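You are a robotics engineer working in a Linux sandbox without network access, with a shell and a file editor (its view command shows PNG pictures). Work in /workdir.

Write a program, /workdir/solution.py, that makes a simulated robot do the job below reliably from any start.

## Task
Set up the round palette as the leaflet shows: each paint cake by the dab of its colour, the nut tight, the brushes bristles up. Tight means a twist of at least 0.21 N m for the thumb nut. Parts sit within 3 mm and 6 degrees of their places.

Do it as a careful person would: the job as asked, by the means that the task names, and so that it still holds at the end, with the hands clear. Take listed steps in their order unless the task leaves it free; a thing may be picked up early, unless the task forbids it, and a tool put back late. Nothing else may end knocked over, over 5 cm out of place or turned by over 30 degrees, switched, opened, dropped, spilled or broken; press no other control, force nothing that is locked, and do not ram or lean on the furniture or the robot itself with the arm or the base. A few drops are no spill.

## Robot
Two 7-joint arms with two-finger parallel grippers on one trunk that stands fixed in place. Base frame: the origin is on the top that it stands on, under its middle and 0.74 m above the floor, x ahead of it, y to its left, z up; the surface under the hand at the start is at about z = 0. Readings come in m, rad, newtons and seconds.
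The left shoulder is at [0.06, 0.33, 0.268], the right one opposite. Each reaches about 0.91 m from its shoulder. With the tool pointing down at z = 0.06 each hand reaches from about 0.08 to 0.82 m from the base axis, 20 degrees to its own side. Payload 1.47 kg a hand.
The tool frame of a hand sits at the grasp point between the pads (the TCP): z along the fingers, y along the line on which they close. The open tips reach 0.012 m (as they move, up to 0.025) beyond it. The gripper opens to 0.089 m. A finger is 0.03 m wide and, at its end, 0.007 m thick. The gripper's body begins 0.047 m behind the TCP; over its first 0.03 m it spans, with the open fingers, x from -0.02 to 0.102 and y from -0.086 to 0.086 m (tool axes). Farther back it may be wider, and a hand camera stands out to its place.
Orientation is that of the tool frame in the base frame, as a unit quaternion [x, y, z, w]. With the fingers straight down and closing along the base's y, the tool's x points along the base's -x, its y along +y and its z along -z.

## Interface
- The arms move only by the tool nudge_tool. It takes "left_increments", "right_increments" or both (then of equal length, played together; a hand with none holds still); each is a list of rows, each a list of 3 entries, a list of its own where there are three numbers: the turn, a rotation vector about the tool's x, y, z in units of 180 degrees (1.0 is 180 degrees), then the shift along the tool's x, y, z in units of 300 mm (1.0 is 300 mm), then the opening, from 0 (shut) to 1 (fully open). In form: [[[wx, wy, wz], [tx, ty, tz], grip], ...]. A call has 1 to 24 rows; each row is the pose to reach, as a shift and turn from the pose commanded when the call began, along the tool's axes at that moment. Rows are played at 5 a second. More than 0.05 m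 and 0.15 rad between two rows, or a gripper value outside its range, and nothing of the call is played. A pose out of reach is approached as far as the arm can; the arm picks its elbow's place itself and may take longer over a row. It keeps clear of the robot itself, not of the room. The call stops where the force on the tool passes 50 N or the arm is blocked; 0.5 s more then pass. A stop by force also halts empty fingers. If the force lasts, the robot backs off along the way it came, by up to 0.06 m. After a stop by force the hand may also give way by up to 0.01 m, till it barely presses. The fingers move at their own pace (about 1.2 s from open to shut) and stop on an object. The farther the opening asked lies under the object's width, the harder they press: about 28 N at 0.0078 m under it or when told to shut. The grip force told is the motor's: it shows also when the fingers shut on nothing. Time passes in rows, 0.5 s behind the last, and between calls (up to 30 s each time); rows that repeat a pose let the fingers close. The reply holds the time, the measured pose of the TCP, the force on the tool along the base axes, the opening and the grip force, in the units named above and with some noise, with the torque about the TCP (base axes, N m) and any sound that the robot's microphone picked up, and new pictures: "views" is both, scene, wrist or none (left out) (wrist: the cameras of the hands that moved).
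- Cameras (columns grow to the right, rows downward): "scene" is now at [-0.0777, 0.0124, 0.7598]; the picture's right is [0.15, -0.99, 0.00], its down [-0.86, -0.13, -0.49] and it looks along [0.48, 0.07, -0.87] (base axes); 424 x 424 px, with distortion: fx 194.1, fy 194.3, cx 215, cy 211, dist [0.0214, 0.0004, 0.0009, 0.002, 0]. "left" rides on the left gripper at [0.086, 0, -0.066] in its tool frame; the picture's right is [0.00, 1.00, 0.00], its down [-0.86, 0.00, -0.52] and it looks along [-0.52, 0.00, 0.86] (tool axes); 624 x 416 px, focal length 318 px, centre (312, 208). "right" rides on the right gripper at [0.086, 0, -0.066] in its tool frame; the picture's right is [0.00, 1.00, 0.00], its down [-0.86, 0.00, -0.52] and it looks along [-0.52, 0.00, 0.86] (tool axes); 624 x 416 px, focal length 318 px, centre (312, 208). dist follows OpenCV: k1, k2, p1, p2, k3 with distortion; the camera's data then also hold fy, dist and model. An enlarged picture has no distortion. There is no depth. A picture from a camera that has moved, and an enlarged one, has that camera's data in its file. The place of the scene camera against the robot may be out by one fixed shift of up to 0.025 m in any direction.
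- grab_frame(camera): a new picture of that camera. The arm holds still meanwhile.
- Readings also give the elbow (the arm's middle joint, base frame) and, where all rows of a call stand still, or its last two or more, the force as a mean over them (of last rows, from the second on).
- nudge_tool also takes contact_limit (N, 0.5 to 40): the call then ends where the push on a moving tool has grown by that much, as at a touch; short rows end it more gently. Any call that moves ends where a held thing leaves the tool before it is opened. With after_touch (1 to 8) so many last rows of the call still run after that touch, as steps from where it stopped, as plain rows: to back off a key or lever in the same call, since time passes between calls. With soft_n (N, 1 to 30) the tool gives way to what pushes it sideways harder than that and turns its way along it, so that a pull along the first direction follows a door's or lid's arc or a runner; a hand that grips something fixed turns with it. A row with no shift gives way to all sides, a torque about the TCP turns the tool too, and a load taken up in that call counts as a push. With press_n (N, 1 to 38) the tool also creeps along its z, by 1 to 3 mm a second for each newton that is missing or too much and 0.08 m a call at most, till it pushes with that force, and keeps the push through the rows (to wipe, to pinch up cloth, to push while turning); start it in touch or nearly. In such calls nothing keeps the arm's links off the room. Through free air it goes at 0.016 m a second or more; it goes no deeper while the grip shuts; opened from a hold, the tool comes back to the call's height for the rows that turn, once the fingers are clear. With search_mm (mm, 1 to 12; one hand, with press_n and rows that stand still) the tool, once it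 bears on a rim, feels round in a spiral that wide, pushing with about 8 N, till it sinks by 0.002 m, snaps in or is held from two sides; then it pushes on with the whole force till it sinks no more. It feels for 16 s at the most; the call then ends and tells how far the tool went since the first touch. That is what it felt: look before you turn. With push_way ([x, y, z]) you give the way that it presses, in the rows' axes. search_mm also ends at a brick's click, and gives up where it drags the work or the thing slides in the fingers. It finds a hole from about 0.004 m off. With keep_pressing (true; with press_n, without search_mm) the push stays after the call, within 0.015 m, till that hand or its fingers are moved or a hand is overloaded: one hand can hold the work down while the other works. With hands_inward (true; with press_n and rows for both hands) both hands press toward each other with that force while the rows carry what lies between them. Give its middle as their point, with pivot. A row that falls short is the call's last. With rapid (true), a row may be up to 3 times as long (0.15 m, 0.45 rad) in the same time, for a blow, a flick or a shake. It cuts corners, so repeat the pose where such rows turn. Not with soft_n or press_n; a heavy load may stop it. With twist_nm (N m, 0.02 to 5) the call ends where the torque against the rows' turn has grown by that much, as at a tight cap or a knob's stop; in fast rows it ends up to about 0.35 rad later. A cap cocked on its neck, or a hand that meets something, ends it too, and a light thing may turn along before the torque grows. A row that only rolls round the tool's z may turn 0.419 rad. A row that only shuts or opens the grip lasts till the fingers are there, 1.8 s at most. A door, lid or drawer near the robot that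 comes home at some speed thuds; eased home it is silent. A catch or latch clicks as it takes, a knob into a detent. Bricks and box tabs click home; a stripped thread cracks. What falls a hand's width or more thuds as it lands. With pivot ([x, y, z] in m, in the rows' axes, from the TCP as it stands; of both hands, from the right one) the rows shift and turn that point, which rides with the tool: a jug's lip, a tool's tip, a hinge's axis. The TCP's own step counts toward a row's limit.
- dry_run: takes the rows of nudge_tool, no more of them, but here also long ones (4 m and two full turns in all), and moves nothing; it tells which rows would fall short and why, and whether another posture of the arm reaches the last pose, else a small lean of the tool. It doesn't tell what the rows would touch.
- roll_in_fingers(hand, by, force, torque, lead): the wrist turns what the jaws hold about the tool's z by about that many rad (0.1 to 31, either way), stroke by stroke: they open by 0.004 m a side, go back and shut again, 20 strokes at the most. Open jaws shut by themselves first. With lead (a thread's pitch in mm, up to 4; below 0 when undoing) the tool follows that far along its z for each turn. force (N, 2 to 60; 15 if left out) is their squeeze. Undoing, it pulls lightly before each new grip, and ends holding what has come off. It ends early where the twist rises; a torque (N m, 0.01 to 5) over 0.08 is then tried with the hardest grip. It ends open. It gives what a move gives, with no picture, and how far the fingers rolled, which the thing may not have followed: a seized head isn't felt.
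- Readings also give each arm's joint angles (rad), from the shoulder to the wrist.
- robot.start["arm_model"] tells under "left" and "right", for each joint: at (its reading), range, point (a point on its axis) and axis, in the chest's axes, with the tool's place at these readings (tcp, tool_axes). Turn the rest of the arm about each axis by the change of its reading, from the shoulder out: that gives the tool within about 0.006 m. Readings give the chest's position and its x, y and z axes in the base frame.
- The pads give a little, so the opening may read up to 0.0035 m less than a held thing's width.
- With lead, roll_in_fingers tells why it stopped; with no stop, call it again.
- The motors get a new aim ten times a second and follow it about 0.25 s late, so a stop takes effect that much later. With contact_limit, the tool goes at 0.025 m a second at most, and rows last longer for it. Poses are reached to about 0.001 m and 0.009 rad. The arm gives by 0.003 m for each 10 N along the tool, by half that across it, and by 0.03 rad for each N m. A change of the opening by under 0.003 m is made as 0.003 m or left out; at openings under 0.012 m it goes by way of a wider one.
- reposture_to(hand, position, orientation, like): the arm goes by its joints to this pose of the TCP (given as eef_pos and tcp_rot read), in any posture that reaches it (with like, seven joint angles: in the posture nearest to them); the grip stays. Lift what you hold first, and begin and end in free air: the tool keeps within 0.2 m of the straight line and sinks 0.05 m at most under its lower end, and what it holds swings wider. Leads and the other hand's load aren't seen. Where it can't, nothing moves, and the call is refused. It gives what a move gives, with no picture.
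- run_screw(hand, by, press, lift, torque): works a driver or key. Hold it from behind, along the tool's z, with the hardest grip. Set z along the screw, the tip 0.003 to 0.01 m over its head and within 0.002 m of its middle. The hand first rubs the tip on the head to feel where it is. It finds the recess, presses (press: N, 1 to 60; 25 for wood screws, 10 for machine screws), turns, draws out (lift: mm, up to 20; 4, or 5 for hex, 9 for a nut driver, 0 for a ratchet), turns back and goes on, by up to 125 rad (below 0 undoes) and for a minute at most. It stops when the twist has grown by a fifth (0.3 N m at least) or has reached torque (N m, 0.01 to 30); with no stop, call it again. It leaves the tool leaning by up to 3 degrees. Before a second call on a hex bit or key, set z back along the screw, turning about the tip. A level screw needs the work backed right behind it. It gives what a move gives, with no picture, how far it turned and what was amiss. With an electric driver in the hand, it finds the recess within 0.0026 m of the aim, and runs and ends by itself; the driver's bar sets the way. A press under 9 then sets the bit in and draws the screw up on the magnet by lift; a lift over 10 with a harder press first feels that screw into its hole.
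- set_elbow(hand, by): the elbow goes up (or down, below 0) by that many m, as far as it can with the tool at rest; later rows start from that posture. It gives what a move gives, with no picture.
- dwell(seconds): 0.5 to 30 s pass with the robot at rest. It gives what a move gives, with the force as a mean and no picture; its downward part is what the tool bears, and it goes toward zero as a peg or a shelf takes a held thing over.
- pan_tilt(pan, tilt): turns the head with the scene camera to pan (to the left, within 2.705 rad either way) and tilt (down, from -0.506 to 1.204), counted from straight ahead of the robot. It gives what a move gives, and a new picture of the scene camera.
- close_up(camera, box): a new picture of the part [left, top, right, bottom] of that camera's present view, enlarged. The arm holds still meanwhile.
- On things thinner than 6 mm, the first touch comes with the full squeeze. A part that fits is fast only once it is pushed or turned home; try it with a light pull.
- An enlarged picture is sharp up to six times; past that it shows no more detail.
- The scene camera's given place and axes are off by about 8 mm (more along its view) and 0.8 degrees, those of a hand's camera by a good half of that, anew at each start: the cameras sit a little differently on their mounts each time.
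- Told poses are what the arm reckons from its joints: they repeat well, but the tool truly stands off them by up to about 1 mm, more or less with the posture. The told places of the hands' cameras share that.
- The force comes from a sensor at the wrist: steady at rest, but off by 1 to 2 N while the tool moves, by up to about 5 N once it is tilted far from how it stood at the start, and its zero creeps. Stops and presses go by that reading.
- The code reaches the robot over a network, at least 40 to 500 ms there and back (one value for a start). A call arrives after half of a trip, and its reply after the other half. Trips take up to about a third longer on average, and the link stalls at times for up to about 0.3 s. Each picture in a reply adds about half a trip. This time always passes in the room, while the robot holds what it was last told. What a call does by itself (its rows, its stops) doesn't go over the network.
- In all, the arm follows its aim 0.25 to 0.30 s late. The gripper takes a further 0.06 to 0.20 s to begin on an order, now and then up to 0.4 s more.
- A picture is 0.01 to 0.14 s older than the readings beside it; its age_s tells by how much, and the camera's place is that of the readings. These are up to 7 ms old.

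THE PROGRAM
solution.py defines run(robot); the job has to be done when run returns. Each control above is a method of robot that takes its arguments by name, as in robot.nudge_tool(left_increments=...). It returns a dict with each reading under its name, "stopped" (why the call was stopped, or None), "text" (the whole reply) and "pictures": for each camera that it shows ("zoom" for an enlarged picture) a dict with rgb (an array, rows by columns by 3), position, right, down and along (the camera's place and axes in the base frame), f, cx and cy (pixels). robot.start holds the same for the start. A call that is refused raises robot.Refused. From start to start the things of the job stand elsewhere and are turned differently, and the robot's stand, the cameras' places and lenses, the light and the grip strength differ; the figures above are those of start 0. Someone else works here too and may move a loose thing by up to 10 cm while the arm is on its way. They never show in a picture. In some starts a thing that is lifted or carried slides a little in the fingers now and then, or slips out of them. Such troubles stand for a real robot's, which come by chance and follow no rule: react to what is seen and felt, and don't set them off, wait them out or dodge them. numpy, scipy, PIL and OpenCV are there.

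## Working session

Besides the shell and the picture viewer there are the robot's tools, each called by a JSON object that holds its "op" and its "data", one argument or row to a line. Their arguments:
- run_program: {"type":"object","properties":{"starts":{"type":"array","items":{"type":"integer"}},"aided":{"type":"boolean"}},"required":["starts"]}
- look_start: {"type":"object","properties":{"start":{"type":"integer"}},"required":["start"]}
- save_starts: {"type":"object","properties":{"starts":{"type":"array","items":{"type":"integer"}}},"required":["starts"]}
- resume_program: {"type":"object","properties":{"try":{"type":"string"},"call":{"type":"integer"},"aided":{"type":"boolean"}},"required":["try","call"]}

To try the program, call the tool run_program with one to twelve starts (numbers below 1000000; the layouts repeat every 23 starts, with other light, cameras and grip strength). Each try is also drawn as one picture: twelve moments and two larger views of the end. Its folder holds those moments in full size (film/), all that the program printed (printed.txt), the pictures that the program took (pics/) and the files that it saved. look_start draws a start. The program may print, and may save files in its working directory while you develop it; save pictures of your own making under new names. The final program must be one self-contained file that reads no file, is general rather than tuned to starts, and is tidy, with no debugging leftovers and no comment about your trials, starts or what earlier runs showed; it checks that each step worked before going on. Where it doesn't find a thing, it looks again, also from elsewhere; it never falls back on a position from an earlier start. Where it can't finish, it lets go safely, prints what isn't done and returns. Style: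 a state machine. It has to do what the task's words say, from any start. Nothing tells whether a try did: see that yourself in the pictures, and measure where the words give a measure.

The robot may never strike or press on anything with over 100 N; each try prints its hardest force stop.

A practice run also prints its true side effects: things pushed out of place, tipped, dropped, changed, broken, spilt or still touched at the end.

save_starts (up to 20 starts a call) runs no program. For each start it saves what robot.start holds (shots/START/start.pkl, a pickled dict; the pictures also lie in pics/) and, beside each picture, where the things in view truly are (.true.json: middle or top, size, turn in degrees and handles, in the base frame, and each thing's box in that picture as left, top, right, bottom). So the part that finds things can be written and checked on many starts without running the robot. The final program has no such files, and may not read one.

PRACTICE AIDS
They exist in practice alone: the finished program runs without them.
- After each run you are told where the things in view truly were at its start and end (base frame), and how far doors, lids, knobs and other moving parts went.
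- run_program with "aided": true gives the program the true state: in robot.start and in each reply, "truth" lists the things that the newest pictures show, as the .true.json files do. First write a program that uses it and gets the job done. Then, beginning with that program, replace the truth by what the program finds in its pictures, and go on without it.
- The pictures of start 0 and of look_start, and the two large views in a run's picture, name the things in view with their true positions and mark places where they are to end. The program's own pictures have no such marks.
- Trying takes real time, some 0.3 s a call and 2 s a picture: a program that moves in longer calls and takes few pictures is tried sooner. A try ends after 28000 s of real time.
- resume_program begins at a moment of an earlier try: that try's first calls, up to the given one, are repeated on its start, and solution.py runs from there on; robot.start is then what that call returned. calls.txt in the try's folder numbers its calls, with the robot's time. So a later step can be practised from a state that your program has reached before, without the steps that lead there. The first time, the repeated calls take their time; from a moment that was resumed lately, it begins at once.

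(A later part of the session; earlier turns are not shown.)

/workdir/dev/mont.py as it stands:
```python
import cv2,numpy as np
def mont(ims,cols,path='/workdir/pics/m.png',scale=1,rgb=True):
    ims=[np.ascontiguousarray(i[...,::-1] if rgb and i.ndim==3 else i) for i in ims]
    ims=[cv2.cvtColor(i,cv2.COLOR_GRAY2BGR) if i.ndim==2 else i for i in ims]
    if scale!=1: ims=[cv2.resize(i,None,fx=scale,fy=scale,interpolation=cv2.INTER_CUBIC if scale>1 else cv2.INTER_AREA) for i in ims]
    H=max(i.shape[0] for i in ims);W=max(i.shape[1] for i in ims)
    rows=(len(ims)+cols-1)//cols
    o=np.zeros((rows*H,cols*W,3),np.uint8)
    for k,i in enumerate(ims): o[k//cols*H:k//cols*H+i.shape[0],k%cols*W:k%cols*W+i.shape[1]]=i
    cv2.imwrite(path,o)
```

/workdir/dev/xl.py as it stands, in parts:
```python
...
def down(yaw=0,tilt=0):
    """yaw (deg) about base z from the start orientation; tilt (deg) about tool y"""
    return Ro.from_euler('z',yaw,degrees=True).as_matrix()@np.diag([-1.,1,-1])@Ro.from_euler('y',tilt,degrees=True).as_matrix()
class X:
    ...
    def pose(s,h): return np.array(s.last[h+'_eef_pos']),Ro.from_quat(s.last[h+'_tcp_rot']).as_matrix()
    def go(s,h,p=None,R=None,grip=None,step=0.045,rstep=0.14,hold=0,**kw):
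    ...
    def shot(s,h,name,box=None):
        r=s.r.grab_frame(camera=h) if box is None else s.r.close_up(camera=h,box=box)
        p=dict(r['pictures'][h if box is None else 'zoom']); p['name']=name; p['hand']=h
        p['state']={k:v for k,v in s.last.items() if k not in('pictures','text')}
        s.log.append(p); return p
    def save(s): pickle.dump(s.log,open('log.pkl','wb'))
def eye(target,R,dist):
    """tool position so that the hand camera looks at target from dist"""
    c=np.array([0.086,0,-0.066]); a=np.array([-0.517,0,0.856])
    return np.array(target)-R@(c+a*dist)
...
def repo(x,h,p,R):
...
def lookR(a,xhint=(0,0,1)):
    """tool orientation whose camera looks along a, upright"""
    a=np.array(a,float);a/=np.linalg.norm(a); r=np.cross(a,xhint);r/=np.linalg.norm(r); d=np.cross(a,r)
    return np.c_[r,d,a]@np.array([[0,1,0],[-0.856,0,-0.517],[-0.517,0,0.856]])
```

{"op": "run_program", "data": {
  "starts": [0]
}}

```text
start 0: the program ran to its end; ended at 83 s after 66 calls; force stops 0; side effects: none; picture: runs/005_start0/film.png
truly, at the start (base frame, m): palette dish middle [0.388, 0.033, 0.05], turned -98.0 degrees; yellow paint cake middle [0.39, 0.241, 0.01], turned 20.0 degrees; orange paint cake middle [0.125, 0.108, 0.01], turned -143.0 degrees; red paint cake middle [0.234, -0.248, 0.01], turned 59.0 degrees; pink paint cake middle [0.324, -0.257, 0.01], turned -90.0 degrees; purple paint cake middle [0.489, -0.209, 0.01], turned -101.0 degrees; blue paint cake middle [0.288, -0.182, 0.01], turned -101.0 degrees; teal paint cake middle [0.375, 0.304, 0.01], turned 174.0 degrees; green paint cake middle [0.189, -0.081, 0.01], turned -164.0 degrees; beige paint cake middle [0.201, 0.273, 0.01], turned -155.0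 degrees; brown paint cake middle [0.283, 0.315, 0.01], turned -99.0 degrees; grey paint cake middle [0.36, -0.165, 0.01], turned -113.0 degrees; black paint cake middle [0.196, 0.174, 0.01], turned -94.0 degrees; brush plate middle [0.571, 0.357, 0.007], turned -165.0 degrees; brush plate middle [0.489, 0.334, 0.007], turned -82.0 degrees; spacer sleeve middle [0.418, -0.185, 0.025], turned 86.0 degrees
truly, at the end (base frame, m): palette dish middle [0.388, 0.033, 0.05], turned -98.0 degrees; yellow paint cake middle [0.39, 0.241, 0.01], turned 20.0 degrees; orange paint cake middle [0.125, 0.108, 0.01], turned -143.0 degrees; red paint cake middle [0.234, -0.248, 0.01], turned 59.0 degrees; pink paint cake middle [0.324, -0.257, 0.01], turned -90.0 degrees; purple paint cake middle [0.489, -0.209, 0.01], turned -101.0 degrees; blue paint cake middle [0.288, -0.182, 0.01], turned -101.0 degrees; teal paint cake middle [0.375, 0.304, 0.01], turned 174.0 degrees; green paint cake middle [0.189, -0.081, 0.01], turned -164.0 degrees; beige paint cake middle [0.201, 0.273, 0.01], turned -155.0 degrees; brown paint cake middle [0.283, 0.315, 0.01], turned -99.0 degrees; grey paint cake middle [0.36, -0.165, 0.01], turned -113.0 degrees; black paint cake middle [0.196, 0.174, 0.01], turned -94.0 degrees; brush plate middle [0.571, 0.357, 0.007], turned -165.0 degrees; brush plate middle [0.489, 0.334, 0.007], turned -82.0 degrees; spacer sleeve middle [0.418, -0.185, 0.025], turned 86.0 degrees
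] rerr 0.0035 F [0.0, 0.6, -0.3] w 0.0 22.7 q [1.075, -0.311, 0.099, 2.44, 0.031, 1.012, -0.422] 
repo right dt 2.2 dq 1.07 [ 0.6444 -0.6186  0.      2.3842 -0.      1.376   0.6443] e 0.0000 [0.616, -0.616, 0.017, 2.381, 0.012, 1.379, 0.634] [ 0.3 -0.4 -0.1] 0.0072 None fk [ 0.5718 -0.5538  0.4379]
REFUSED it found no way there; nothing moved
right t 57.5 at [ 0.3    -0.1496  0.2998] err [ 0.   0.4 -0.2] rerr 0.0075 F [-0.2, 0.3, -0.3] w 0.0836 0.0 q [0.618, -0.621, 0.023, 2.388, 0.009, 1.372, 0.63] 
right t 58.9 at [ 0.3    -0.1496  0.2998] err [0. 0. 0.] rerr 0.0000 F [-0.1, 0.2, 0.0] w 0.0884 0.0 q [0.618, -0.621, 0.023, 2.388, 0.009, 1.372, 0.63] 
right t 62.2 at [ 0.2996 -0.1501  0.3001] err [-0.4 -0.1  0.1] rerr 0.0040 F [0.2, -0.1, -0.2] w 0.0884 0.0 q [0.983, -0.646, -0.255, 2.382, -0.154, 1.391, -0.768] 
right t 63.9 at [ 0.2998 -0.15    0.3004] err [0.2 0.1 0.3] rerr 0.0028 F [-0.2, 0.2, 0.0] w 0.0884 0.2 q [0.983, -0.644, -0.255, 2.381, -0.152, 1.391, -0.766] 
right t 65.5 at [ 0.3    -0.1499  0.3   ] err [0.  0.1 0. ] rerr 0.0028 F [0.0, 0.0, -0.2] w 0.0381 0.1 q [0.983, -0.644, -0.255, 2.382, -0.152, 1.389, -0.766] 
right t 66.9 at [ 0.3    -0.1499  0.3   ] err [0. 0. 0.] rerr 0.0000 F [0.1, 0.2, -0.1] w 0.0381 0.0 q [0.983, -0.644, -0.255, 2.382, -0.152, 1.389, -0.766] 
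right t 68.5 at [ 0.3    -0.1499  0.3   ] err [0.  0.1 0. ] rerr 0.0028 F [0.0, 0.3, -0.2] w 0.0081 0.0 q [0.983, -0.644, -0.255, 2.382, -0.152, 1.389, -0.766] 
right t 70.0 at [ 0.3    -0.1499  0.3   ] err [0. 0. 0.] rerr 0.0000 F [0.0, 0.3, -0.2] w 0.0081 0.0 q [0.983, -0.644, -0.255, 2.382, -0.152, 1.389, -0.766] 
repo right dt 2.9 dq 1.45 [-0.4633 -0.737  -0.      2.4544 -0.0001  1.4242 -0.4634] e 0.0000 [-0.483, -0.731, 0.012, 2.45, 0.009, 1.426, -0.473] [-0.1 -0.7  0.1] 0.0060 None fk [ 0.5209 -0.0991  0.0185]
repo left dt 3.8 dq 2.51 [-0.871  -0.0806 -0.      2.4607  0.3618  2.4256 -2.893 ] e 0.0000 [-0.768, -0.079, -0.103, 2.461, 0.365, 2.423, -2.889] [ 0.3761 -0.0478  0.0396] 0.0049 None fk [ 0.1038  0.097  -0.0351]
repo left dt 2.5 dq 0.96 [ 0.1905  0.5809 -0.      1.5434  0.8799  2.4997 -2.4226] e 0.0000 [0.154, 0.581, 0.051, 1.543, 0.867, 2.484, -2.409] [-0.07   -0.321   0.0545] 0.0062 None fk [-0.031   0.0322 -0.1344]
repo left dt 3.1 dq 1.00 [-0.8465  0.5855 -0.      1.5688  1.1852  2.1068 -2.2575] e 0.0000 [-0.853, 0.581, 0.01, 1.574, 1.182, 2.1, -2.257] [-0.0681 -0.9596 -0.2733] 0.0029 None fk [0.141  0.1034 0.6194]
REFUSED it found no way there; nothing moved
```

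```bash
cd /workdir; grep -v '^left_\|^right_' runs/005_start0/printed.txt | head -52 | cut -c1-230; python3 -c "
import sys;sys.path.insert(0,'dev')
from mont import *
import pickle
L=pickle.load(open('runs/005_start0/log.pkl','rb'))
print([l['name'] for l in L])
mont([L[i]['rgb'] for i in (0,2,3,4,5,7,10,11,12)],3)
"
```

```text
repo left dt 3.2 dq 2.02 [-0.3925 -0.554  -0.      2.1984  0.      1.4971 -0.3924] e 0.0000 [-0.384, -0.552, -0.005, 2.197, -0.003, 1.497, -0.386] [-0.1  0.1 -0.2] 0.0028 None fk [ 0.6766 -0.2877  0.1683]
time_s: 3.2
chest position: [0.0001, -0.0, 0.2679]
chest axes: [[1.0, 0.0, 0.0], [0.0, 1.0, 0.0], [0.0, 0.0, 1.0]]
head pan, tilt: [0.148, 1.059]
repo right dt 4.8 dq 3.34 [ 0.8813 -0.6164  0.      2.5255 -0.      1.2326  0.8812] e 0.0000 [0.846, -0.616, 0.024, 2.527, 0.021, 1.23, 0.862] [ 0.2  0.1 -0.5] 0.0060 None fk [ 0.3899 -0.2912 -0.1325]
right t 8.8 at [ 0.2502 -0.0998  0.2507] err [0.2 0.2 0.7] rerr 0.0072 F [0.1, 0.0, 0.1] w 0.0888 0.0 q [0.845, -0.616, 0.033, 2.524, 0.012, 1.232, 0.869] 
right t 9.7 at [ 0.2504 -0.1007  0.2496] err [ 0.1 -0.7 -0.4] rerr 0.0063 F [0.1, 0.1, 0.0] w 0.0888 0.2 q [0.845, -0.613, 0.028, 2.524, 0.016, 1.236, 0.864] 
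right t 10.6 at [ 0.2494 -0.0999  0.2495] err [-0.6  0.1 -0.5] rerr 0.0057 F [0.0, 0.2, 0.0] w 0.0888 0.0 q [0.846, -0.618, 0.026, 2.529, 0.021, 1.23, 0.862] 
right t 11.4 at [ 0.2503 -0.0999  0.2505] err [-0.2  0.1  0.5] rerr 0.0072 F [0.1, 0.1, -0.2] w 0.0888 0.0 q [0.845, -0.623, 0.03, 2.529, 0.017, 1.227, 0.864] 
right t 12.3 at [ 0.2504 -0.0998  0.2506] err [ 0.4 -0.3  0.6] rerr 0.0063 F [-0.1, 0.1, -0.1] w 0.0888 0.1 q [0.845, -0.611, 0.031, 2.519, 0.017, 1.237, 0.864] 
right t 13.2 at [ 0.2504 -0.0999  0.2505] err [0.4 0.1 0. ] rerr 0.0057 F [0.0, -0.1, 0.0] w 0.0888 0.1 q [0.845, -0.616, 0.026, 2.524, 0.021, 1.232, 0.86] 
right t 14.1 at [ 0.2493 -0.1     0.2491] err [ 0.3  0.  -0.9] rerr 0.0092 F [-0.1, 0.2, -0.1] w 0.0888 0.1 q [0.845, -0.62, 0.037, 2.531, 0.016, 1.229, 0.869] 
repo right dt 1.7 dq 0.48 [ 0.7691 -0.1415  0.      2.2794 -0.      1.0038  0.769 ] e 0.0000 [0.785, -0.14, -0.017, 2.278, -0.002, 1.005, 0.77] [0.1 0.2 0. ] 0.0020 None fk [ 0.3652 -0.5307 -0.1766]
repo right dt 2.3 dq 1.17 [ 1.1702 -0.2656 -0.      2.5566 -0.      0.8507 -0.4006] e 0.0000 [1.136, -0.265, 0.035, 2.557, 0.007, 0.85, -0.403] [-0.2  0.   0.3] 0.0040 None fk [ 0.4373 -0.2033 -0.6803]
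right t 19.4 at [0.1994 0.0094 0.0346] err [-0.6 -0.6 -0.4] rerr 0.0063 F [-0.1, 0.1, -0.2] w 0.0888 0.0 q [1.121, 0.072, 0.059, 2.621, -0.005, 0.45, -0.391] 
right t 20.8 at [0.1994 0.0096 0.0349] err [0.  0.2 0.3] rerr 0.0020 F [0.0, 0.2, 0.0] w 0.0888 0.1 q [1.121, 0.07, 0.059, 2.625, -0.005, 0.447, -0.391] 
right t 22.8 at [0.2005 0.0095 0.017 ] err [ 0.5 -0.5 17. ] rerr 0.0040 F [-0.2, -0.3, 0.1] w 0.0888 0.1 q [1.117, 0.131, 0.058, 2.625, -0.017, 0.386, -0.384] stopped in row 6 (right hand): the force on the tool changed by as much
  dwell [0.2005, 0.0097, 0.0171] [0.0, -0.2, 0.1]
right t 24.8 at [0.2001 0.0099 0.0348] err [ 0.1 -0.1 -0.2] rerr 0.0035 F [0.4, 0.0, -0.3] w 0.0888 0.0 q [1.114, 0.072, 0.065, 2.623, -0.007, 0.445, -0.384] 
right t 26.5 at [0.1991 0.0105 0.0353] err [-0.9  0.5  0.3] rerr 0.0077 F [0.0, -0.1, -0.2] w 0.0622 0.0 q [1.117, 0.073, 0.065, 2.616, -0.017, 0.459, -0.37] 
right t 27.9 at [0.1991 0.0105 0.0353] err [0. 0. 0.] rerr 0.0000 F [0.0, -0.1, -0.3] w 0.0622 0.1 q [1.117, 0.072, 0.065, 2.616, -0.017, 0.459, -0.37] 
right t 29.7 at [0.2004 0.0111 0.0213] err [ 0.4  1.1 21.3] rerr 0.0040 F [-0.2, -0.2, 0.3] w 0.0622 0.0 q [1.114, 0.12, 0.065, 2.616, -0.024, 0.408, -0.368] stopped in row 6 (right hand): the force on the tool changed by as much 
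  dwell [0.2004, 0.0111, 0.0213] [-0.1, 0.2, 0.3]
right t 31.7 at [0.1993 0.0086 0.0344] err [-0.7 -1.4 -0.6] rerr 0.0032 F [-0.1, 0.3, 0.0] w 0.0622 0.1 q [1.107, 0.068, 0.072, 2.628, -0.009, 0.443, -0.386] 
right t 33.3 at [0.2004 0.0103 0.0355] err [0.4 0.3 0.5] rerr 0.0032 F [0.0, -0.3, -0.3] w 0.0381 0.0 q [1.107, 0.07, 0.072, 2.621, -0.01, 0.449, -0.386] 
right t 34.8 at [0.2003 0.0103 0.0354] err [-0.1  0.  -0.1] rerr 0.0000 F [0.1, -0.3, -0.1] w 0.0381 0.0 q [1.107, 0.068, 0.072, 2.621, -0.01, 0.449, -0.386] 
right t 36.4 at [0.2002 0.0111 0.0247] err [ 0.2  1.1 24.7] rerr 0.0032 F [-0.2, -0.3, 0.5] w 0.0381 0.0 q [1.103, 0.106, 0.073, 2.62, -0.019, 0.412, -0.379] stopped in row 5 (right hand): the force on the tool changed by as much 
  dwell [0.2002, 0.011, 0.0247] [-0.1, 0.0, 0.0]
right t 38.5 at [0.1997 0.0099 0.0348] err [-0.3 -0.1 -0.2] rerr 0.0042 F [-0.1, -0.1, -0.8] w 0.0381 0.0 q [1.103, 0.072, 0.077, 2.62, -0.023, 0.452, -0.372] 
right t 40.1 at [0.2002 0.0095 0.0356] err [ 0.2 -0.5  0.6] rerr 0.0095 F [-0.1, 0.0, -0.2] w 0.0218 0.0 q [1.1, 0.07, 0.077, 2.618, -0.005, 0.459, -0.384] 
right t 41.6 at [0.2006 0.01   0.0354] err [ 0.4  0.5 -0.2] rerr 0.0000 F [0.1, -0.3, -0.5] w 0.0218 0.0 q [1.1, 0.073, 0.077, 2.615, -0.005, 0.459, -0.384] 
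right t 43.1 at [0.2006 0.0104 0.0257] err [ 0.6  0.4 25.7] rerr 0.0072 F [-0.5, -0.7, 0.7] w 0.0218 0.2 q [1.098, 0.103, 0.079, 2.618, -0.014, 0.421, -0.377] stopped in row 4 (right hand): the force on the tool changed by as much
  dwell [0.2006, 0.0105, 0.0257] [-0.2, -0.3, 0.5]
right t 45.2 at [0.1998 0.0089 0.0351] err [-0.2 -1.1  0.1] rerr 0.0035 F [0.0, 0.2, -0.1] w 0.0218 0.1 q [1.094, 0.07, 0.082, 2.623, -0.009, 0.45, -0.391] 
right t 46.8 at [0.1996 0.01   0.0347] err [-0.4  0.  -0.3] rerr 0.0077 F [-0.3, -0.2, -0.3] w 0.0 22.5 q [1.1, 0.072, 0.082, 2.623, -0.026, 0.445, -0.372] 
right t 48.3 at [0.1997 0.01   0.0347] err [0.1 0.  0. ] rerr 0.0000 F [0.0, 0.1, -0.4] w 0.0 23.0 q [1.1, 0.072, 0.082, 2.623, -0.026, 0.445, -0.372] 
right t 49.9 at [0.1999 0.0107 0.0248] err [-0.1  0.7 24.8] rerr 0.0069 F [0.0, 0.0, 0.8] w 0.0 22.9 q [1.096, 0.105, 0.082, 2.623, -0.035, 0.41, -0.365] stopped in row 5 (right hand): the force on the tool changed by as much as w
  dwell [0.1999, 0.0107, 0.0248] [-0.2, 0.1, -0.1]
right t 51.9 at [0.1996 0.0089 0.0346] err [-0.4 -1.1 -0.4] rerr 0.0063 F [-0.3, -0.1, 0.0] w 0.0 22.3 q [1.093, 0.068, 0.087, 2.627, -0.026, 0.445, -0.363] 
right t 53.6 at [0.2006 0.01   0.2   ] err [0.6 0.  0. ] rerr 0.0035 F [0.0, 0.6, -0.3] w 0.0 22.7 q [1.075, -0.311, 0.099, 2.44, 0.031, 1.012, -0.422] 
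repo right dt 2.2 dq 1.07 [ 0.6444 -0.6186  0.      2.3842 -0.      1.376   0.6443] e 0.0000 [0.616, -0.616, 0.017, 2.381, 0.012, 1.379, 0.634] [ 0.3 -0.4 -0.1] 0.0072 None fk [ 0.5718 -0.5538  0.4379]
REFUSED it found no way there; nothing moved
right t 57.5 at [ 0.3    -0.1496  0.2998] err [ 0.   0.4 -0.2] rerr 0.0075 F [-0.2, 0.3, -0.3] w 0.0836 0.0 q [0.618, -0.621, 0.023, 2.388, 0.009, 1.372, 0.63] 
right t 58.9 at [ 0.3    -0.1496  0.2998] err [0. 0. 0.] rerr 0.0000 F [-0.1, 0.2, 0.0] w 0.0884 0.0 q [0.618, -0.621, 0.023, 2.388, 0.009, 1.372, 0.63] 
right t 62.2 at [ 0.2996 -0.1501  0.3001] err [-0.4 -0.1  0.1] rerr 0.0040 F [0.2, -0.1, -0.2] w 0.0884 0.0 q [0.983, -0.646, -0.255, 2.382, -0.154, 1.391, -0.768] 
right t 63.9 at [ 0.2998 -0.15    0.3004] err [0.2 0.1 0.3] rerr 0.0028 F [-0.2, 0.2, 0.0] w 0.0884 0.2 q [0.983, -0.644, -0.255, 2.381, -0.152, 1.391, -0.766] 
right t 65.5 at [ 0.3    -0.1499  0.3   ] err [0.  0.1 0. ] rerr 0.0028 F [0.0, 0.0, -0.2] w 0.0381 0.1 q [0.983, -0.644, -0.255, 2.382, -0.152, 1.389, -0.766] 
right t 66.9 at [ 0.3    -0.1499  0.3   ] err [0. 0. 0.] rerr 0.0000 F [0.1, 0.2, -0.1] w 0.0381 0.0 q [0.983, -0.644, -0.255, 2.382, -0.152, 1.389, -0.766] 
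right t 68.5 at [ 0.3    -0.1499  0.3   ] err [0.  0.1 0. ] rerr 0.0028 F [0.0, 0.3, -0.2] w 0.0081 0.0 q [0.983, -0.644, -0.255, 2.382, -0.152, 1.389, -0.766] 
right t 70.0 at [ 0.3    -0.1499  0.3   ] err [0. 0. 0.] rerr 0.0000 F [0.0, 0.3, -0.2] w 0.0081 0.0 q [0.983, -0.644, -0.255, 2.382, -0.152, 1.389, -0.766] 
repo right dt 2.9 dq 1.45 [-0.4633 -0.737  -0.      2.4544 -0.0001  1.4242 -0.4634] e 0.0000 [-0.483, -0.731, 0.012, 2.45, 0.009, 1.426, -0.473] [-0.1 -0.7  0.1] 0.0060 None fk [ 0.5209 -0.0991  0.0185]
['a', 'fing', 'fing', 'fing', 'fing', 'fing', 'grip', 'grip', 'grip', 'grip', 'mast', 'mast', 'leaf', 'leaf']
```

View /workdir/pics/m.png

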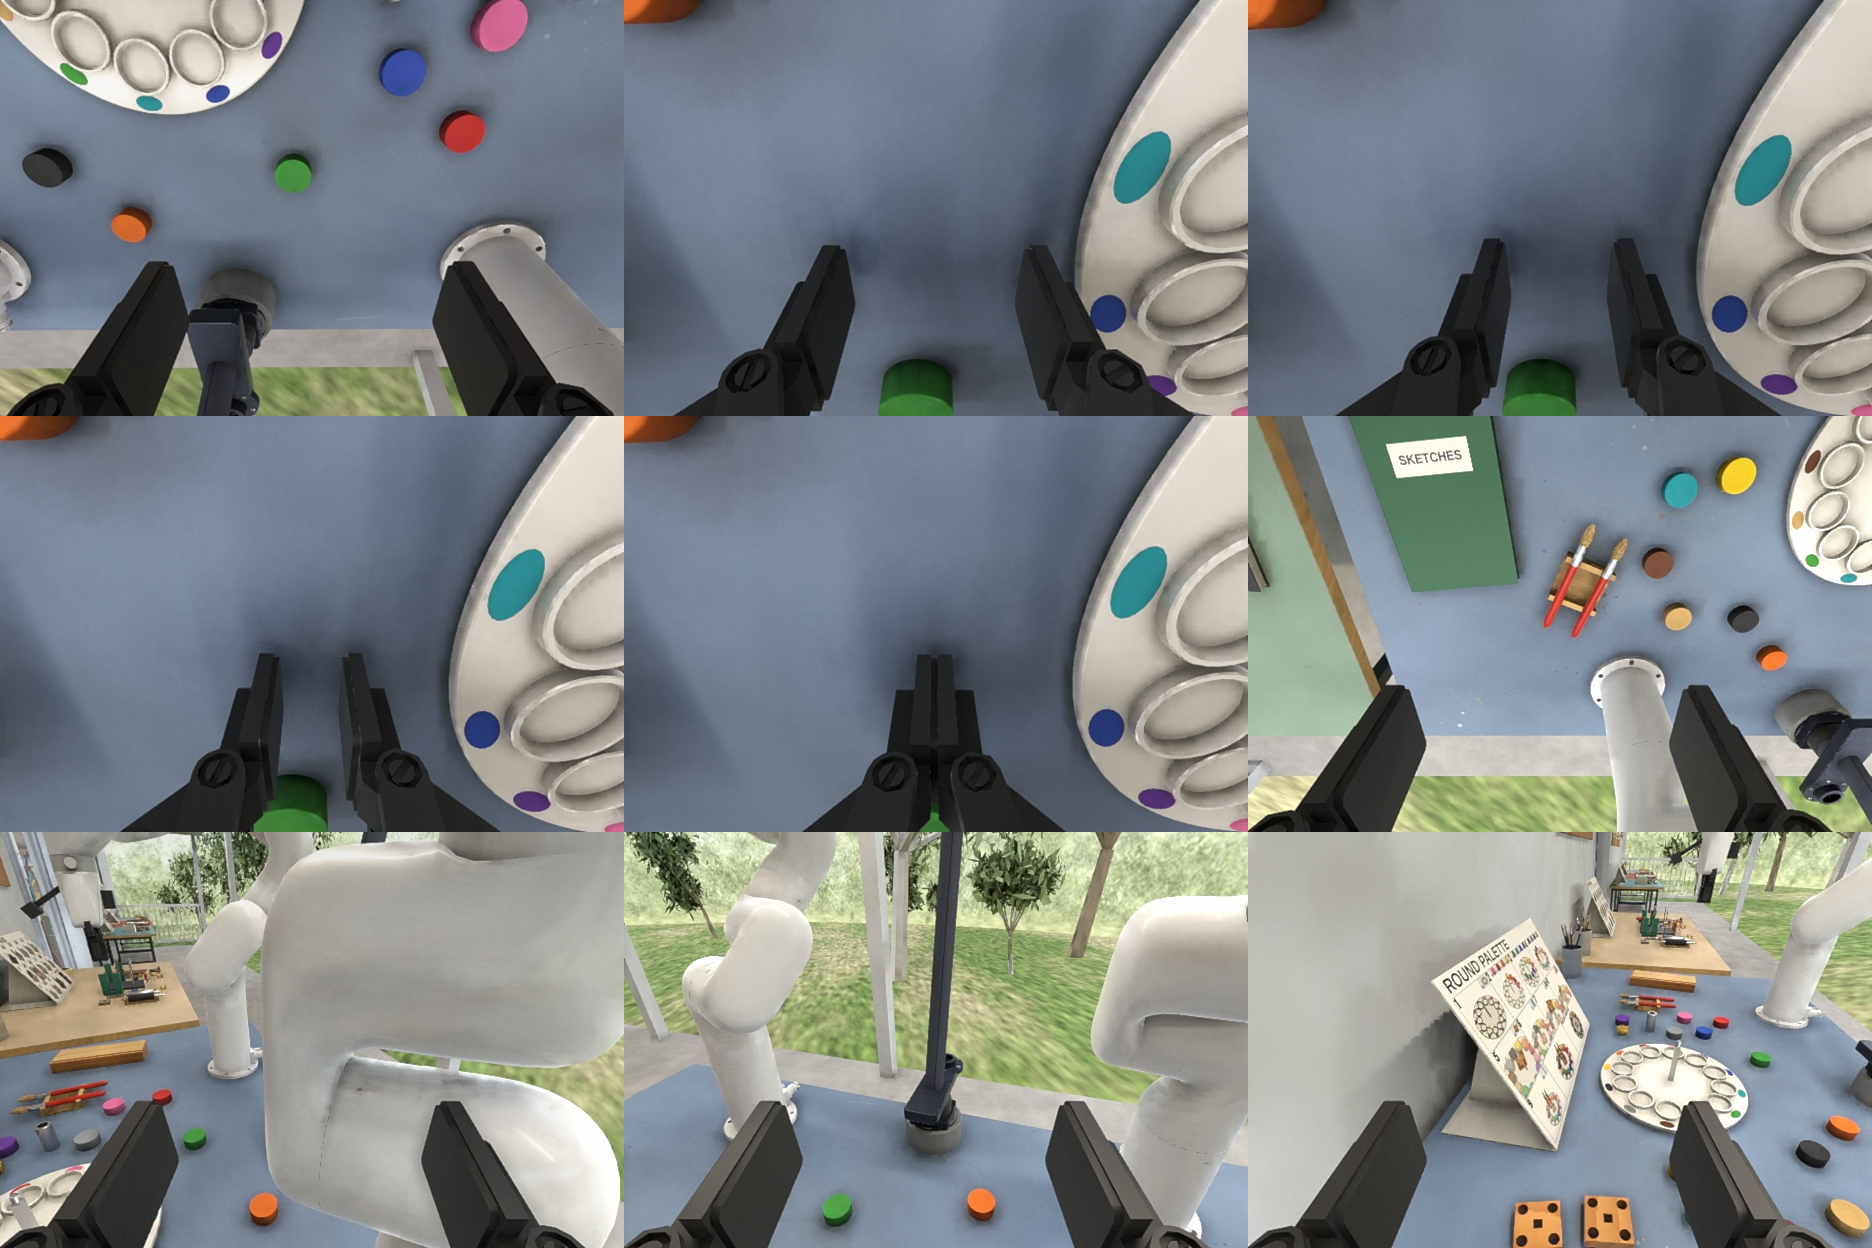

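```bash
cd /workdir; cat > solution.py <<'E'
import sys,time; sys.path.insert(0,'/workdir/dev')
from xl import *
def run(robot):
    x=X(robot)
    repo(x,'left',[0.35,0.5,0.35],down(180))
    P=np.array([0.36,-0.04,0.25]);R=down(180)
    repo(x,'right',P,R)
    cmd=P.copy()
    def step(d,n=1,hold=0,**kw):
        nonlocal cmd
        rows=[[[0,0,0],(R.T@np.array(d)*k/n/0.3).tolist(),1] for k in range(1,n+1)]; rows+=[rows[-1]]*hold
        x.last=robot.nudge_tool(right_increments=rows,**kw); cmd=cmd+d
        p,r=x.pose('right'); print('cmd',np.round((cmd-P)*1000,1),'err',np.round((p-cmd)*1000,1),np.round(Ro.from_matrix(r@R.T).as_rotvec()*1000),x.last['right_joint angles'])
    t=time.time()
    for d in [1]*7+[-1]*10: step(np.array([0,0.0003*d,0]))
    print(time.time()-t)
    for d in [1]*6+[-1]*6: step(np.array([0.0003*d,0,0]))
    for k in range(8): step(np.array([0,0,-0.005]))
    step(np.array([0,0,0.0]),hold=10)
    for trial in range(3):
        step(np.array([0.02,0.03*(-1)**trial,0.03]),2); step(np.array([-0.02,-0.03*(-1)**trial,-0.02]),2); T=cmd.copy()
        for k in range(4):
            T[2]-=0.002; e=T-x.pose('right')[0]; step(e); print('     -> ',np.round((x.pose('right')[0]-T)*1000,1))
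    repo(x,'right',[0.38,-0.1,0.3],down(180))
    R=lookR([0,-1,-0.5]); repo(x,'left',eye([0.38,-0.1,0.38],R,0.42),R)
    if x.last['left_eef_pos'][1]>0.45:
        R=lookR([0,-1,-0.5],(0,0,-1)); repo(x,'left',eye([0.38,-0.1,0.38],R,0.42),R)
    for yaw,g in ((180,1),(-90,1),(-90,0.43),(-90,0.1)):
        x.go('right',[0.38,-0.1,0.3],down(yaw),grip=g); x.go('right',hold=3); x.shot('left','grip'); x.log[-1]['other']=x.pose('right')
    x.save()
E
```

```text
(no output)
```

{"op": "run_program", "data": {
  "starts": [0]
}}

```text
start 0: the program ran to its end; ended at 77 s after 72 calls; force stops 0; side effects: none; picture: runs/006_start0/film.png
truly, at the start (base frame, m): palette dish middle [0.388, 0.033, 0.05], turned -98.0 degrees; yellow paint cake middle [0.39, 0.241, 0.01], turned 20.0 degrees; orange paint cake middle [0.125, 0.108, 0.01], turned -143.0 degrees; red paint cake middle [0.234, -0.248, 0.01], turned 59.0 degrees; pink paint cake middle [0.324, -0.257, 0.01], turned -90.0 degrees; purple paint cake middle [0.489, -0.209, 0.01], turned -101.0 degrees; blue paint cake middle [0.288, -0.182, 0.01], turned -101.0 degrees; teal paint cake middle [0.375, 0.304, 0.01], turned 174.0 degrees; green paint cake middle [0.189, -0.081, 0.01], turned -164.0 degrees; beige paint cake middle [0.201, 0.273, 0.01], turned -155.0 degrees; brown paint cake middle [0.283, 0.315, 0.01], turned -99.0 degrees; grey paint cake middle [0.36, -0.165, 0.01], turned -113.0 degrees; black paint cake middle [0.196, 0.174, 0.01], turned -94.0 degrees; brush plate middle [0.571, 0.357, 0.007], turned -165.0 degrees; brush plate middle [0.489, 0.334, 0.007], turned -82.0 degrees; spacer sleeve middle [0.418, -0.185, 0.025], turned 86.0 degrees
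truly, at the end (base frame, m): palette dish middle [0.388, 0.033, 0.05], turned -98.0 degrees; yellow paint cake middle [0.39, 0.241, 0.01], turned 20.0 degrees; orange paint cake middle [0.125, 0.108, 0.01], turned -143.0 degrees; red paint cake middle [0.234, -0.248, 0.01], turned 59.0 degrees; pink paint cake middle [0.324, -0.257, 0.01], turned -90.0 degrees; purple paint cake middle [0.489, -0.209, 0.01], turned -101.0 degrees; blue paint cake middle [0.288, -0.182, 0.01], turned -101.0 degrees; teal paint cake middle [0.375, 0.304, 0.01], turned 174.0 degrees; green paint cake middle [0.189, -0.081, 0.01], turned -164.0 degrees; beige paint cake middle [0.201, 0.273, 0.01], turned -155.0 degrees; brown paint cake middle [0.283, 0.315, 0.01], turned -99.0 degrees; grey paint cake middle [0.36, -0.165, 0.01], turned -113.0 degrees; black paint cake middle [0.196, 0.174, 0.01], turned -94.0 degrees; brush plate middle [0.571, 0.357, 0.007], turned -165.0 degrees; brush plate middle [0.489, 0.334, 0.007], turned -82.0 degrees; spacer sleeve middle [0.418, -0.185, 0.025], turned 86.0 degrees
.084, 2.255, 0.019, 1.047, 0.752]
     ->  [-0.7  0.6 -0.6]
cmd [19.9 29.1 -5.8] err [-0.3 -0.1 -0.7] [0. 6. 0.] [0.682, -0.066, 0.098, 2.07, 0.01, 1.141, 0.777]
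cmd [ -0.1  -0.9 -25.8] err [-0.1  0.4  0.2] [ 4.  2. -2.] [0.674, -0.169, 0.089, 2.234, 0.021, 1.075, 0.75]
cmd [ -0.   -1.3 -28. ] err [ 0.3 -0.1  0. ] [ 2.  4. -2.] [0.672, -0.168, 0.087, 2.239, 0.021, 1.072, 0.75]
     ->  [ 0.4 -0.5 -0.2]
cmd [ -0.4  -0.8 -29.8] err [ 0.2  0.4 -0.6] [ 2.  4. -2.] [0.672, -0.162, 0.089, 2.241, 0.021, 1.065, 0.752]
     ->  [-0.1  0.5 -0.6]
cmd [ -0.3  -1.3 -31.2] err [ 0.3 -0.1  0. ] [ 2.  4. -2.] [0.672, -0.164, 0.089, 2.246, 0.021, 1.061, 0.75]
     ->  [ 0.1 -0.5  0.6]
cmd [ -0.4  -0.8 -33.8] err [0.3 0.5 0.3] [2. 4. 0.] [0.672, -0.161, 0.091, 2.248, 0.021, 1.056, 0.752]
     ->  [0.  0.6 0.3]
repo right dt 1.5 dq 0.24 [ 0.6239 -0.2876  0.      2.1294 -0.      1.2999  0.6238] e 0.0000 [0.606, -0.286, 0.012, 2.128, 0.007, 1.302, 0.618] [ 0.2 -0.4  0.2] 0.0049 None fk [ 0.227  -0.3572 -0.4343]
repo left dt 2.5 dq 2.16 [ 1.6527 -1.9946 -0.964   2.4929 -0.4509  0.8332 -0.6481] e 0.0000 [0.641, -0.679, -0.801, 2.398, 1.187, 1.489, -1.861] [ 0.3     0.0685 -0.0601] 0.0042 None fk [-0.2657 -0.0675 -0.022 ]
right t 64.8 at [ 0.3804 -0.1006  0.3003] err [ 0.4 -0.6  0.3] rerr 0.0075 F [0.2, 0.1, -0.1] w 0.0888 0.0 q [0.606, -0.293, 0.014, 2.135, 0.003, 1.293, 0.62] 
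right t 66.2 at [ 0.3802 -0.1007  0.3001] err [-0.2 -0.1 -0.2] rerr 0.0020 F [-0.2, 0.1, 0.0] w 0.0888 0.0 q [0.606, -0.293, 0.014, 2.135, 0.003, 1.293, 0.62] 
right t 69.5 at [ 0.38   -0.0995  0.2994] err [ 0.   0.5 -0.6] rerr 0.0076 F [0.0, 0.2, -0.2] w 0.0888 0.0 q [0.773, -0.288, -0.129, 2.128, -0.04, 1.302, -0.918] 
right t 71.0 at [ 0.38   -0.0995  0.2994] err [0. 0. 0.] rerr 0.0042 F [-0.1, 0.0, -0.1] w 0.0888 0.1 q [0.773, -0.288, -0.129, 2.128, -0.04, 1.302, -0.915] 
right t 72.6 at [ 0.3799 -0.0995  0.3002] err [-0.1  0.5  0.2] rerr 0.0072 F [-0.1, 0.2, 0.1] w 0.0385 0.1 q [0.773, -0.288, -0.129, 2.126, -0.04, 1.304, -0.915] 
right t 74.1 at [ 0.3799 -0.0995  0.3002] err [0. 0. 0.] rerr 0.0000 F [0.2, 0.1, 0.0] w 0.0385 0.1 q [0.773, -0.288, -0.129, 2.126, -0.04, 1.304, -0.915] 
right t 75.7 at [ 0.38   -0.1008  0.3002] err [ 0.  -0.8  0.2] rerr 0.0053 F [0.1, -0.1, -0.1] w 0.0089 0.0 q [0.771, -0.293, -0.133, 2.131, -0.033, 1.3, -0.915] 
right t 77.2 at [ 0.38   -0.1008  0.3003] err [0.  0.  0.1] rerr 0.0000 F [0.0, 0.0, -0.3] w 0.0089 0.0 q [0.771, -0.293, -0.133, 2.131, -0.033, 1.3, -0.915]
```

```bash
cd /workdir; cat runs/006_start0/printed.txt | head -70 | cut -c1-150; python3 -c "
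import sys;sys.path.insert(0,'dev')
from mont import *
import pickle
L=pickle.load(open('runs/006_start0/log.pkl','rb'))
mont([l['rgb'] for l in L],2)
"
```

```text
repo left dt 3.1 dq 1.89 [-0.5304 -0.4782 -0.      2.1441  0.      1.4756 -0.5303] e 0.0000 [-0.51, -0.475, -0.016, 2.142, -0.007, 1.478, -0.518] [-0.
repo right dt 4.6 dq 3.22 [ 0.7691 -0.188   0.      2.1785 -0.      1.1512  0.769 ] e 0.0000 [0.7, -0.187, 0.061, 2.178, 0.016, 1.152, 0.757] [ 0.  -0
cmd [0.  0.3 0. ] err [-0.1 -0.5 -0.2] [ 2.  4. -2.] [0.702, -0.187, 0.061, 2.178, 0.016, 1.152, 0.756]
cmd [0.  0.6 0. ] err [-0.3  0.2 -0.2] [ 2.  4. -2.] [0.702, -0.185, 0.063, 2.176, 0.016, 1.152, 0.757]
cmd [0.  0.9 0. ] err [-0.2 -0.1 -0.3] [ 2.  4. -2.] [0.702, -0.185, 0.063, 2.176, 0.016, 1.152, 0.757]
cmd [0.  1.2 0. ] err [-0.2 -0.4 -0.3] [ 2.  4. -2.] [0.702, -0.185, 0.063, 2.176, 0.016, 1.152, 0.757]
cmd [0.  1.5 0. ] err [-0.2 -0.7 -0.3] [ 2.  4. -2.] [0.702, -0.185, 0.063, 2.176, 0.016, 1.152, 0.757]
cmd [0.  1.8 0. ] err [-0.4  0.3 -0.1] [ 2.  4. -2.] [0.702, -0.183, 0.065, 2.175, 0.016, 1.152, 0.759]
cmd [0.  2.1 0. ] err [-0.4 -0.1 -0.2] [ 2.  4. -2.] [0.702, -0.183, 0.065, 2.175, 0.016, 1.152, 0.759]
cmd [0.  1.8 0. ] err [-0.4  0.2 -0.2] [ 2.  4. -2.] [0.702, -0.183, 0.065, 2.175, 0.016, 1.152, 0.759]
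cmd [0.  1.5 0. ] err [-0.4  0.5 -0.2] [ 2.  4. -2.] [0.702, -0.183, 0.065, 2.175, 0.016, 1.152, 0.759]
cmd [0.  1.2 0. ] err [-0.3 -0.3 -0.4] [ 2.  4. -2.] [0.702, -0.185, 0.063, 2.176, 0.016, 1.152, 0.757]
cmd [0.  0.9 0. ] err [-0.3  0.1 -0.3] [ 2.  4. -2.] [0.702, -0.185, 0.063, 2.176, 0.016, 1.152, 0.757]
cmd [0.  0.6 0. ] err [-0.3  0.4 -0.3] [ 2.  4. -2.] [0.702, -0.185, 0.063, 2.176, 0.016, 1.152, 0.757]
cmd [0.  0.3 0. ] err [-0.3  0.7 -0.3] [ 2.  4. -2.] [0.702, -0.185, 0.063, 2.176, 0.016, 1.152, 0.757]
cmd [0. 0. 0.] err [-0.3 -0.3 -0.5] [ 2.  4. -2.] [0.7, -0.187, 0.061, 2.178, 0.016, 1.152, 0.756]
cmd [ 0.  -0.3  0. ] err [-0.3  0.1 -0.5] [ 2.  4. -2.] [0.7, -0.187, 0.061, 2.178, 0.016, 1.152, 0.756]
cmd [ 0.  -0.6  0. ] err [-0.3  0.4 -0.5] [ 2.  4. -2.] [0.7, -0.187, 0.063, 2.178, 0.016, 1.152, 0.756]
cmd [ 0.  -0.9  0. ] err [ 0.1 -0.3 -0.5] [ 2.  4. -2.] [0.7, -0.188, 0.061, 2.18, 0.016, 1.152, 0.754]
11.691766738891602
cmd [ 0.3 -0.9  0. ] err [-0.3 -0.2 -0.4] [ 2.  4. -2.] [0.7, -0.188, 0.061, 2.18, 0.016, 1.152, 0.754]
cmd [ 0.6 -0.9  0. ] err [-0.6 -0.2 -0.4] [ 2.  4. -2.] [0.7, -0.188, 0.061, 2.18, 0.016, 1.152, 0.754]
cmd [ 0.9 -0.9  0. ] err [ 0.2  0.  -0.6] [ 2.  4. -2.] [0.698, -0.187, 0.061, 2.178, 0.016, 1.152, 0.752]
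cmd [ 1.2 -0.9  0. ] err [-0.2  0.  -0.7] [ 2.  4. -2.] [0.698, -0.187, 0.061, 2.178, 0.016, 1.152, 0.752]
cmd [ 1.5 -0.9  0. ] err [-0.5  0.  -0.7] [ 2.  4. -2.] [0.698, -0.187, 0.061, 2.178, 0.016, 1.152, 0.752]
cmd [ 1.8 -0.9  0. ] err [ 0.3  0.2 -0.4] [ 2.  4. -2.] [0.698, -0.183, 0.059, 2.175, 0.016, 1.152, 0.752]
cmd [ 1.5 -0.9  0. ] err [ 0.5  0.2 -0.5] [ 2.  4. -2.] [0.698, -0.183, 0.059, 2.175, 0.016, 1.152, 0.752]
cmd [ 1.2 -0.9  0. ] err [-0.1 -0.1  0.1] [ 2.  4. -2.] [0.698, -0.187, 0.061, 2.176, 0.016, 1.152, 0.752]
cmd [ 0.9 -0.9  0. ] err [ 0.3 -0.2 -0.2] [ 2.  4. -2.] [0.698, -0.185, 0.061, 2.176, 0.016, 1.152, 0.752]
cmd [ 0.6 -0.9  0. ] err [ 0.6 -0.2 -0.2] [ 2.  4. -2.] [0.698, -0.185, 0.061, 2.176, 0.016, 1.152, 0.752]
cmd [ 0.3 -0.9  0. ] err [-0.3  0.1 -0.6] [ 2.  4. -2.] [0.7, -0.188, 0.061, 2.18, 0.016, 1.152, 0.754]
cmd [ 0.  -0.9  0. ] err [ 0.2  0.1 -0.5] [ 2.  4. -2.] [0.698, -0.188, 0.061, 2.18, 0.016, 1.152, 0.754]
cmd [ 0.  -0.9 -5. ] err [ 0.1 -0.3  0.4] [ 2.  4. -2.] [0.698, -0.185, 0.063, 2.189, 0.016, 1.14, 0.754]
cmd [  0.   -0.9 -10. ] err [0.3 0.2 0.6] [ 2.  2. -2.] [0.698, -0.182, 0.063, 2.199, 0.016, 1.124, 0.754]
cmd [  0.   -0.9 -15. ] err [-0.2 -0.5 -0.3] [ 0.  4. -2.] [0.698, -0.178, 0.063, 2.213, 0.016, 1.108, 0.754]
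cmd [  0.   -0.9 -20. ] err [ 0.  -0.2  0. ] [ 2.  4. -2.] [0.696, -0.175, 0.065, 2.222, 0.016, 1.094, 0.754]
cmd [  0.   -0.9 -25. ] err [-0.1 -0.1 -0.2] [ 2.  4. -2.] [0.696, -0.168, 0.065, 2.232, 0.016, 1.079, 0.754]
cmd [  0.   -0.9 -30. ] err [ 0.1 -0.1  0.1] [ 2.  4. -2.] [0.696, -0.164, 0.066, 2.241, 0.016, 1.065, 0.754]
cmd [  0.   -0.9 -35. ] err [ 0.2 -0.2 -0.1] [ 2.  4. -2.] [0.695, -0.159, 0.066, 2.251, 0.016, 1.051, 0.754]
cmd [  0.   -0.9 -40. ] err [ 0.3 -0.1 -0.2] [ 2.  4. -2.] [0.695, -0.154, 0.068, 2.26, 0.016, 1.035, 0.754]
cmd [  0.   -0.9 -40. ] err [ 0.2 -0.2 -0.2] [ 2.  4. -2.] [0.695, -0.154, 0.068, 2.262, 0.016, 1.035, 0.754]
cmd [ 20.   29.1 -10. ] err [ 0.5  0.  -0.1] [0. 4. 0.] [0.698, -0.063, 0.082, 2.077, 0.009, 1.131, 0.777]
cmd [  0.   -0.9 -30. ] err [ 0.2 -0.4  0.1] [ 4.  2. -2.] [0.688, -0.166, 0.073, 2.244, 0.017, 1.063, 0.752]
cmd [ -0.2  -0.5 -32.1] err [-0.1  0.2  0.2] [2. 4. 0.] [0.688, -0.161, 0.075, 2.244, 0.017, 1.059, 0.754]
     ->  [-0.3  0.6  0.1]
cmd [  0.1  -1.1 -34.2] err [-0.2 -0.3 -0.1] [ 2.  4. -2.] [0.688, -0.161, 0.073, 2.251, 0.017, 1.052, 0.752]
     ->  [-0.1 -0.5 -0.3]
cmd [  0.2  -0.6 -35.9] err [-0.4  0.3 -0.5] [ 2.  4. -2.] [0.688, -0.157, 0.075, 2.253, 0.017, 1.047, 0.754]
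     ->  [-0.2  0.6 -0.4]
cmd [  0.4  -1.2 -37.5] err [-0.1 -0.1  0.4] [ 2.  4. -2.] [0.688, -0.157, 0.075, 2.257, 0.017, 1.044, 0.752]
     ->  [ 0.3 -0.4  0.9]
cmd [ 20.4 -31.2  -7.5] err [ 0.1 -0.2  0.2] [ 4.  4. -2.] [0.648, -0.199, 0.028, 2.211, 0.01, 1.131, 0.672]
cmd [  0.4  -1.2 -27.5] err [-0.7 -0.3 -0.6] [ 0.  4. -2.] [0.679, -0.168, 0.082, 2.239, 0.017, 1.072, 0.752]
cmd [  1.1  -0.9 -28.9] err [ 0.  -0.6  0. ] [ 2.  4. -2.] [0.679, -0.164, 0.08, 2.239, 0.019, 1.068, 0.749]
     ->  [ 0.7 -0.3  0.6]
cmd [  0.4  -0.6 -31.5] err [0.  0.2 0.5] [2. 4. 0.] [0.679, -0.161, 0.082, 2.241, 0.019, 1.063, 0.752]
     ->  [0.  0.8 0.5]
cmd [  0.4  -1.4 -34. ] err [ 0.5 -0.3  0.3] [ 2.  4. -2.] [0.679, -0.161, 0.08, 2.25, 0.019, 1.054, 0.749]
     ->  [ 0.5 -0.5 -0.2]
cmd [ -0.1  -0.9 -35.8] err [-0.2  0.3 -0.3] [2. 4. 0.] [0.679, -0.159, 0.084, 2.255, 0.019, 1.047, 0.752]
     ->  [-0.7  0.6 -0.6]
cmd [19.9 29.1 -5.8] err [-0.3 -0.1 -0.7] [0. 6. 0.] [0.682, -0.066, 0.098, 2.07, 0.01, 1.141, 0.777]
cmd [ -0.1  -0.9 -25.8] err [-0.1  0.4  0.2] [ 4.  2. -2.] [0.674, -0.169, 0.089, 2.234, 0.021, 1.075, 0.75]
cmd [ -0.   -1.3 -28. ] err [ 0.3 -0.1  0. ] [ 2.  4. -2.] [0.672, -0.168, 0.087, 2.239, 0.021, 1.072, 0.75]
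     ->  [ 0.4 -0.5 -0.2]
cmd [ -0.4  -0.8 -29.8] err [ 0.2  0.4 -0.6] [ 2.  4. -2.] [0.672, -0.162, 0.089, 2.241, 0.021, 1.065, 0.752]
     ->  [-0.1  0.5 -0.6]
cmd [ -0.3  -1.3 -31.2] err [ 0.3 -0.1  0. ] [ 2.  4. -2.] [0.672, -0.164, 0.089, 2.246, 0.021, 1.061, 0.75]
     ->  [ 0.1 -0.5  0.6]
cmd [ -0.4  -0.8 -33.8] err [0.3 0.5 0.3] [2. 4. 0.] [0.672, -0.161, 0.091, 2.248, 0.021, 1.056, 0.752]
```

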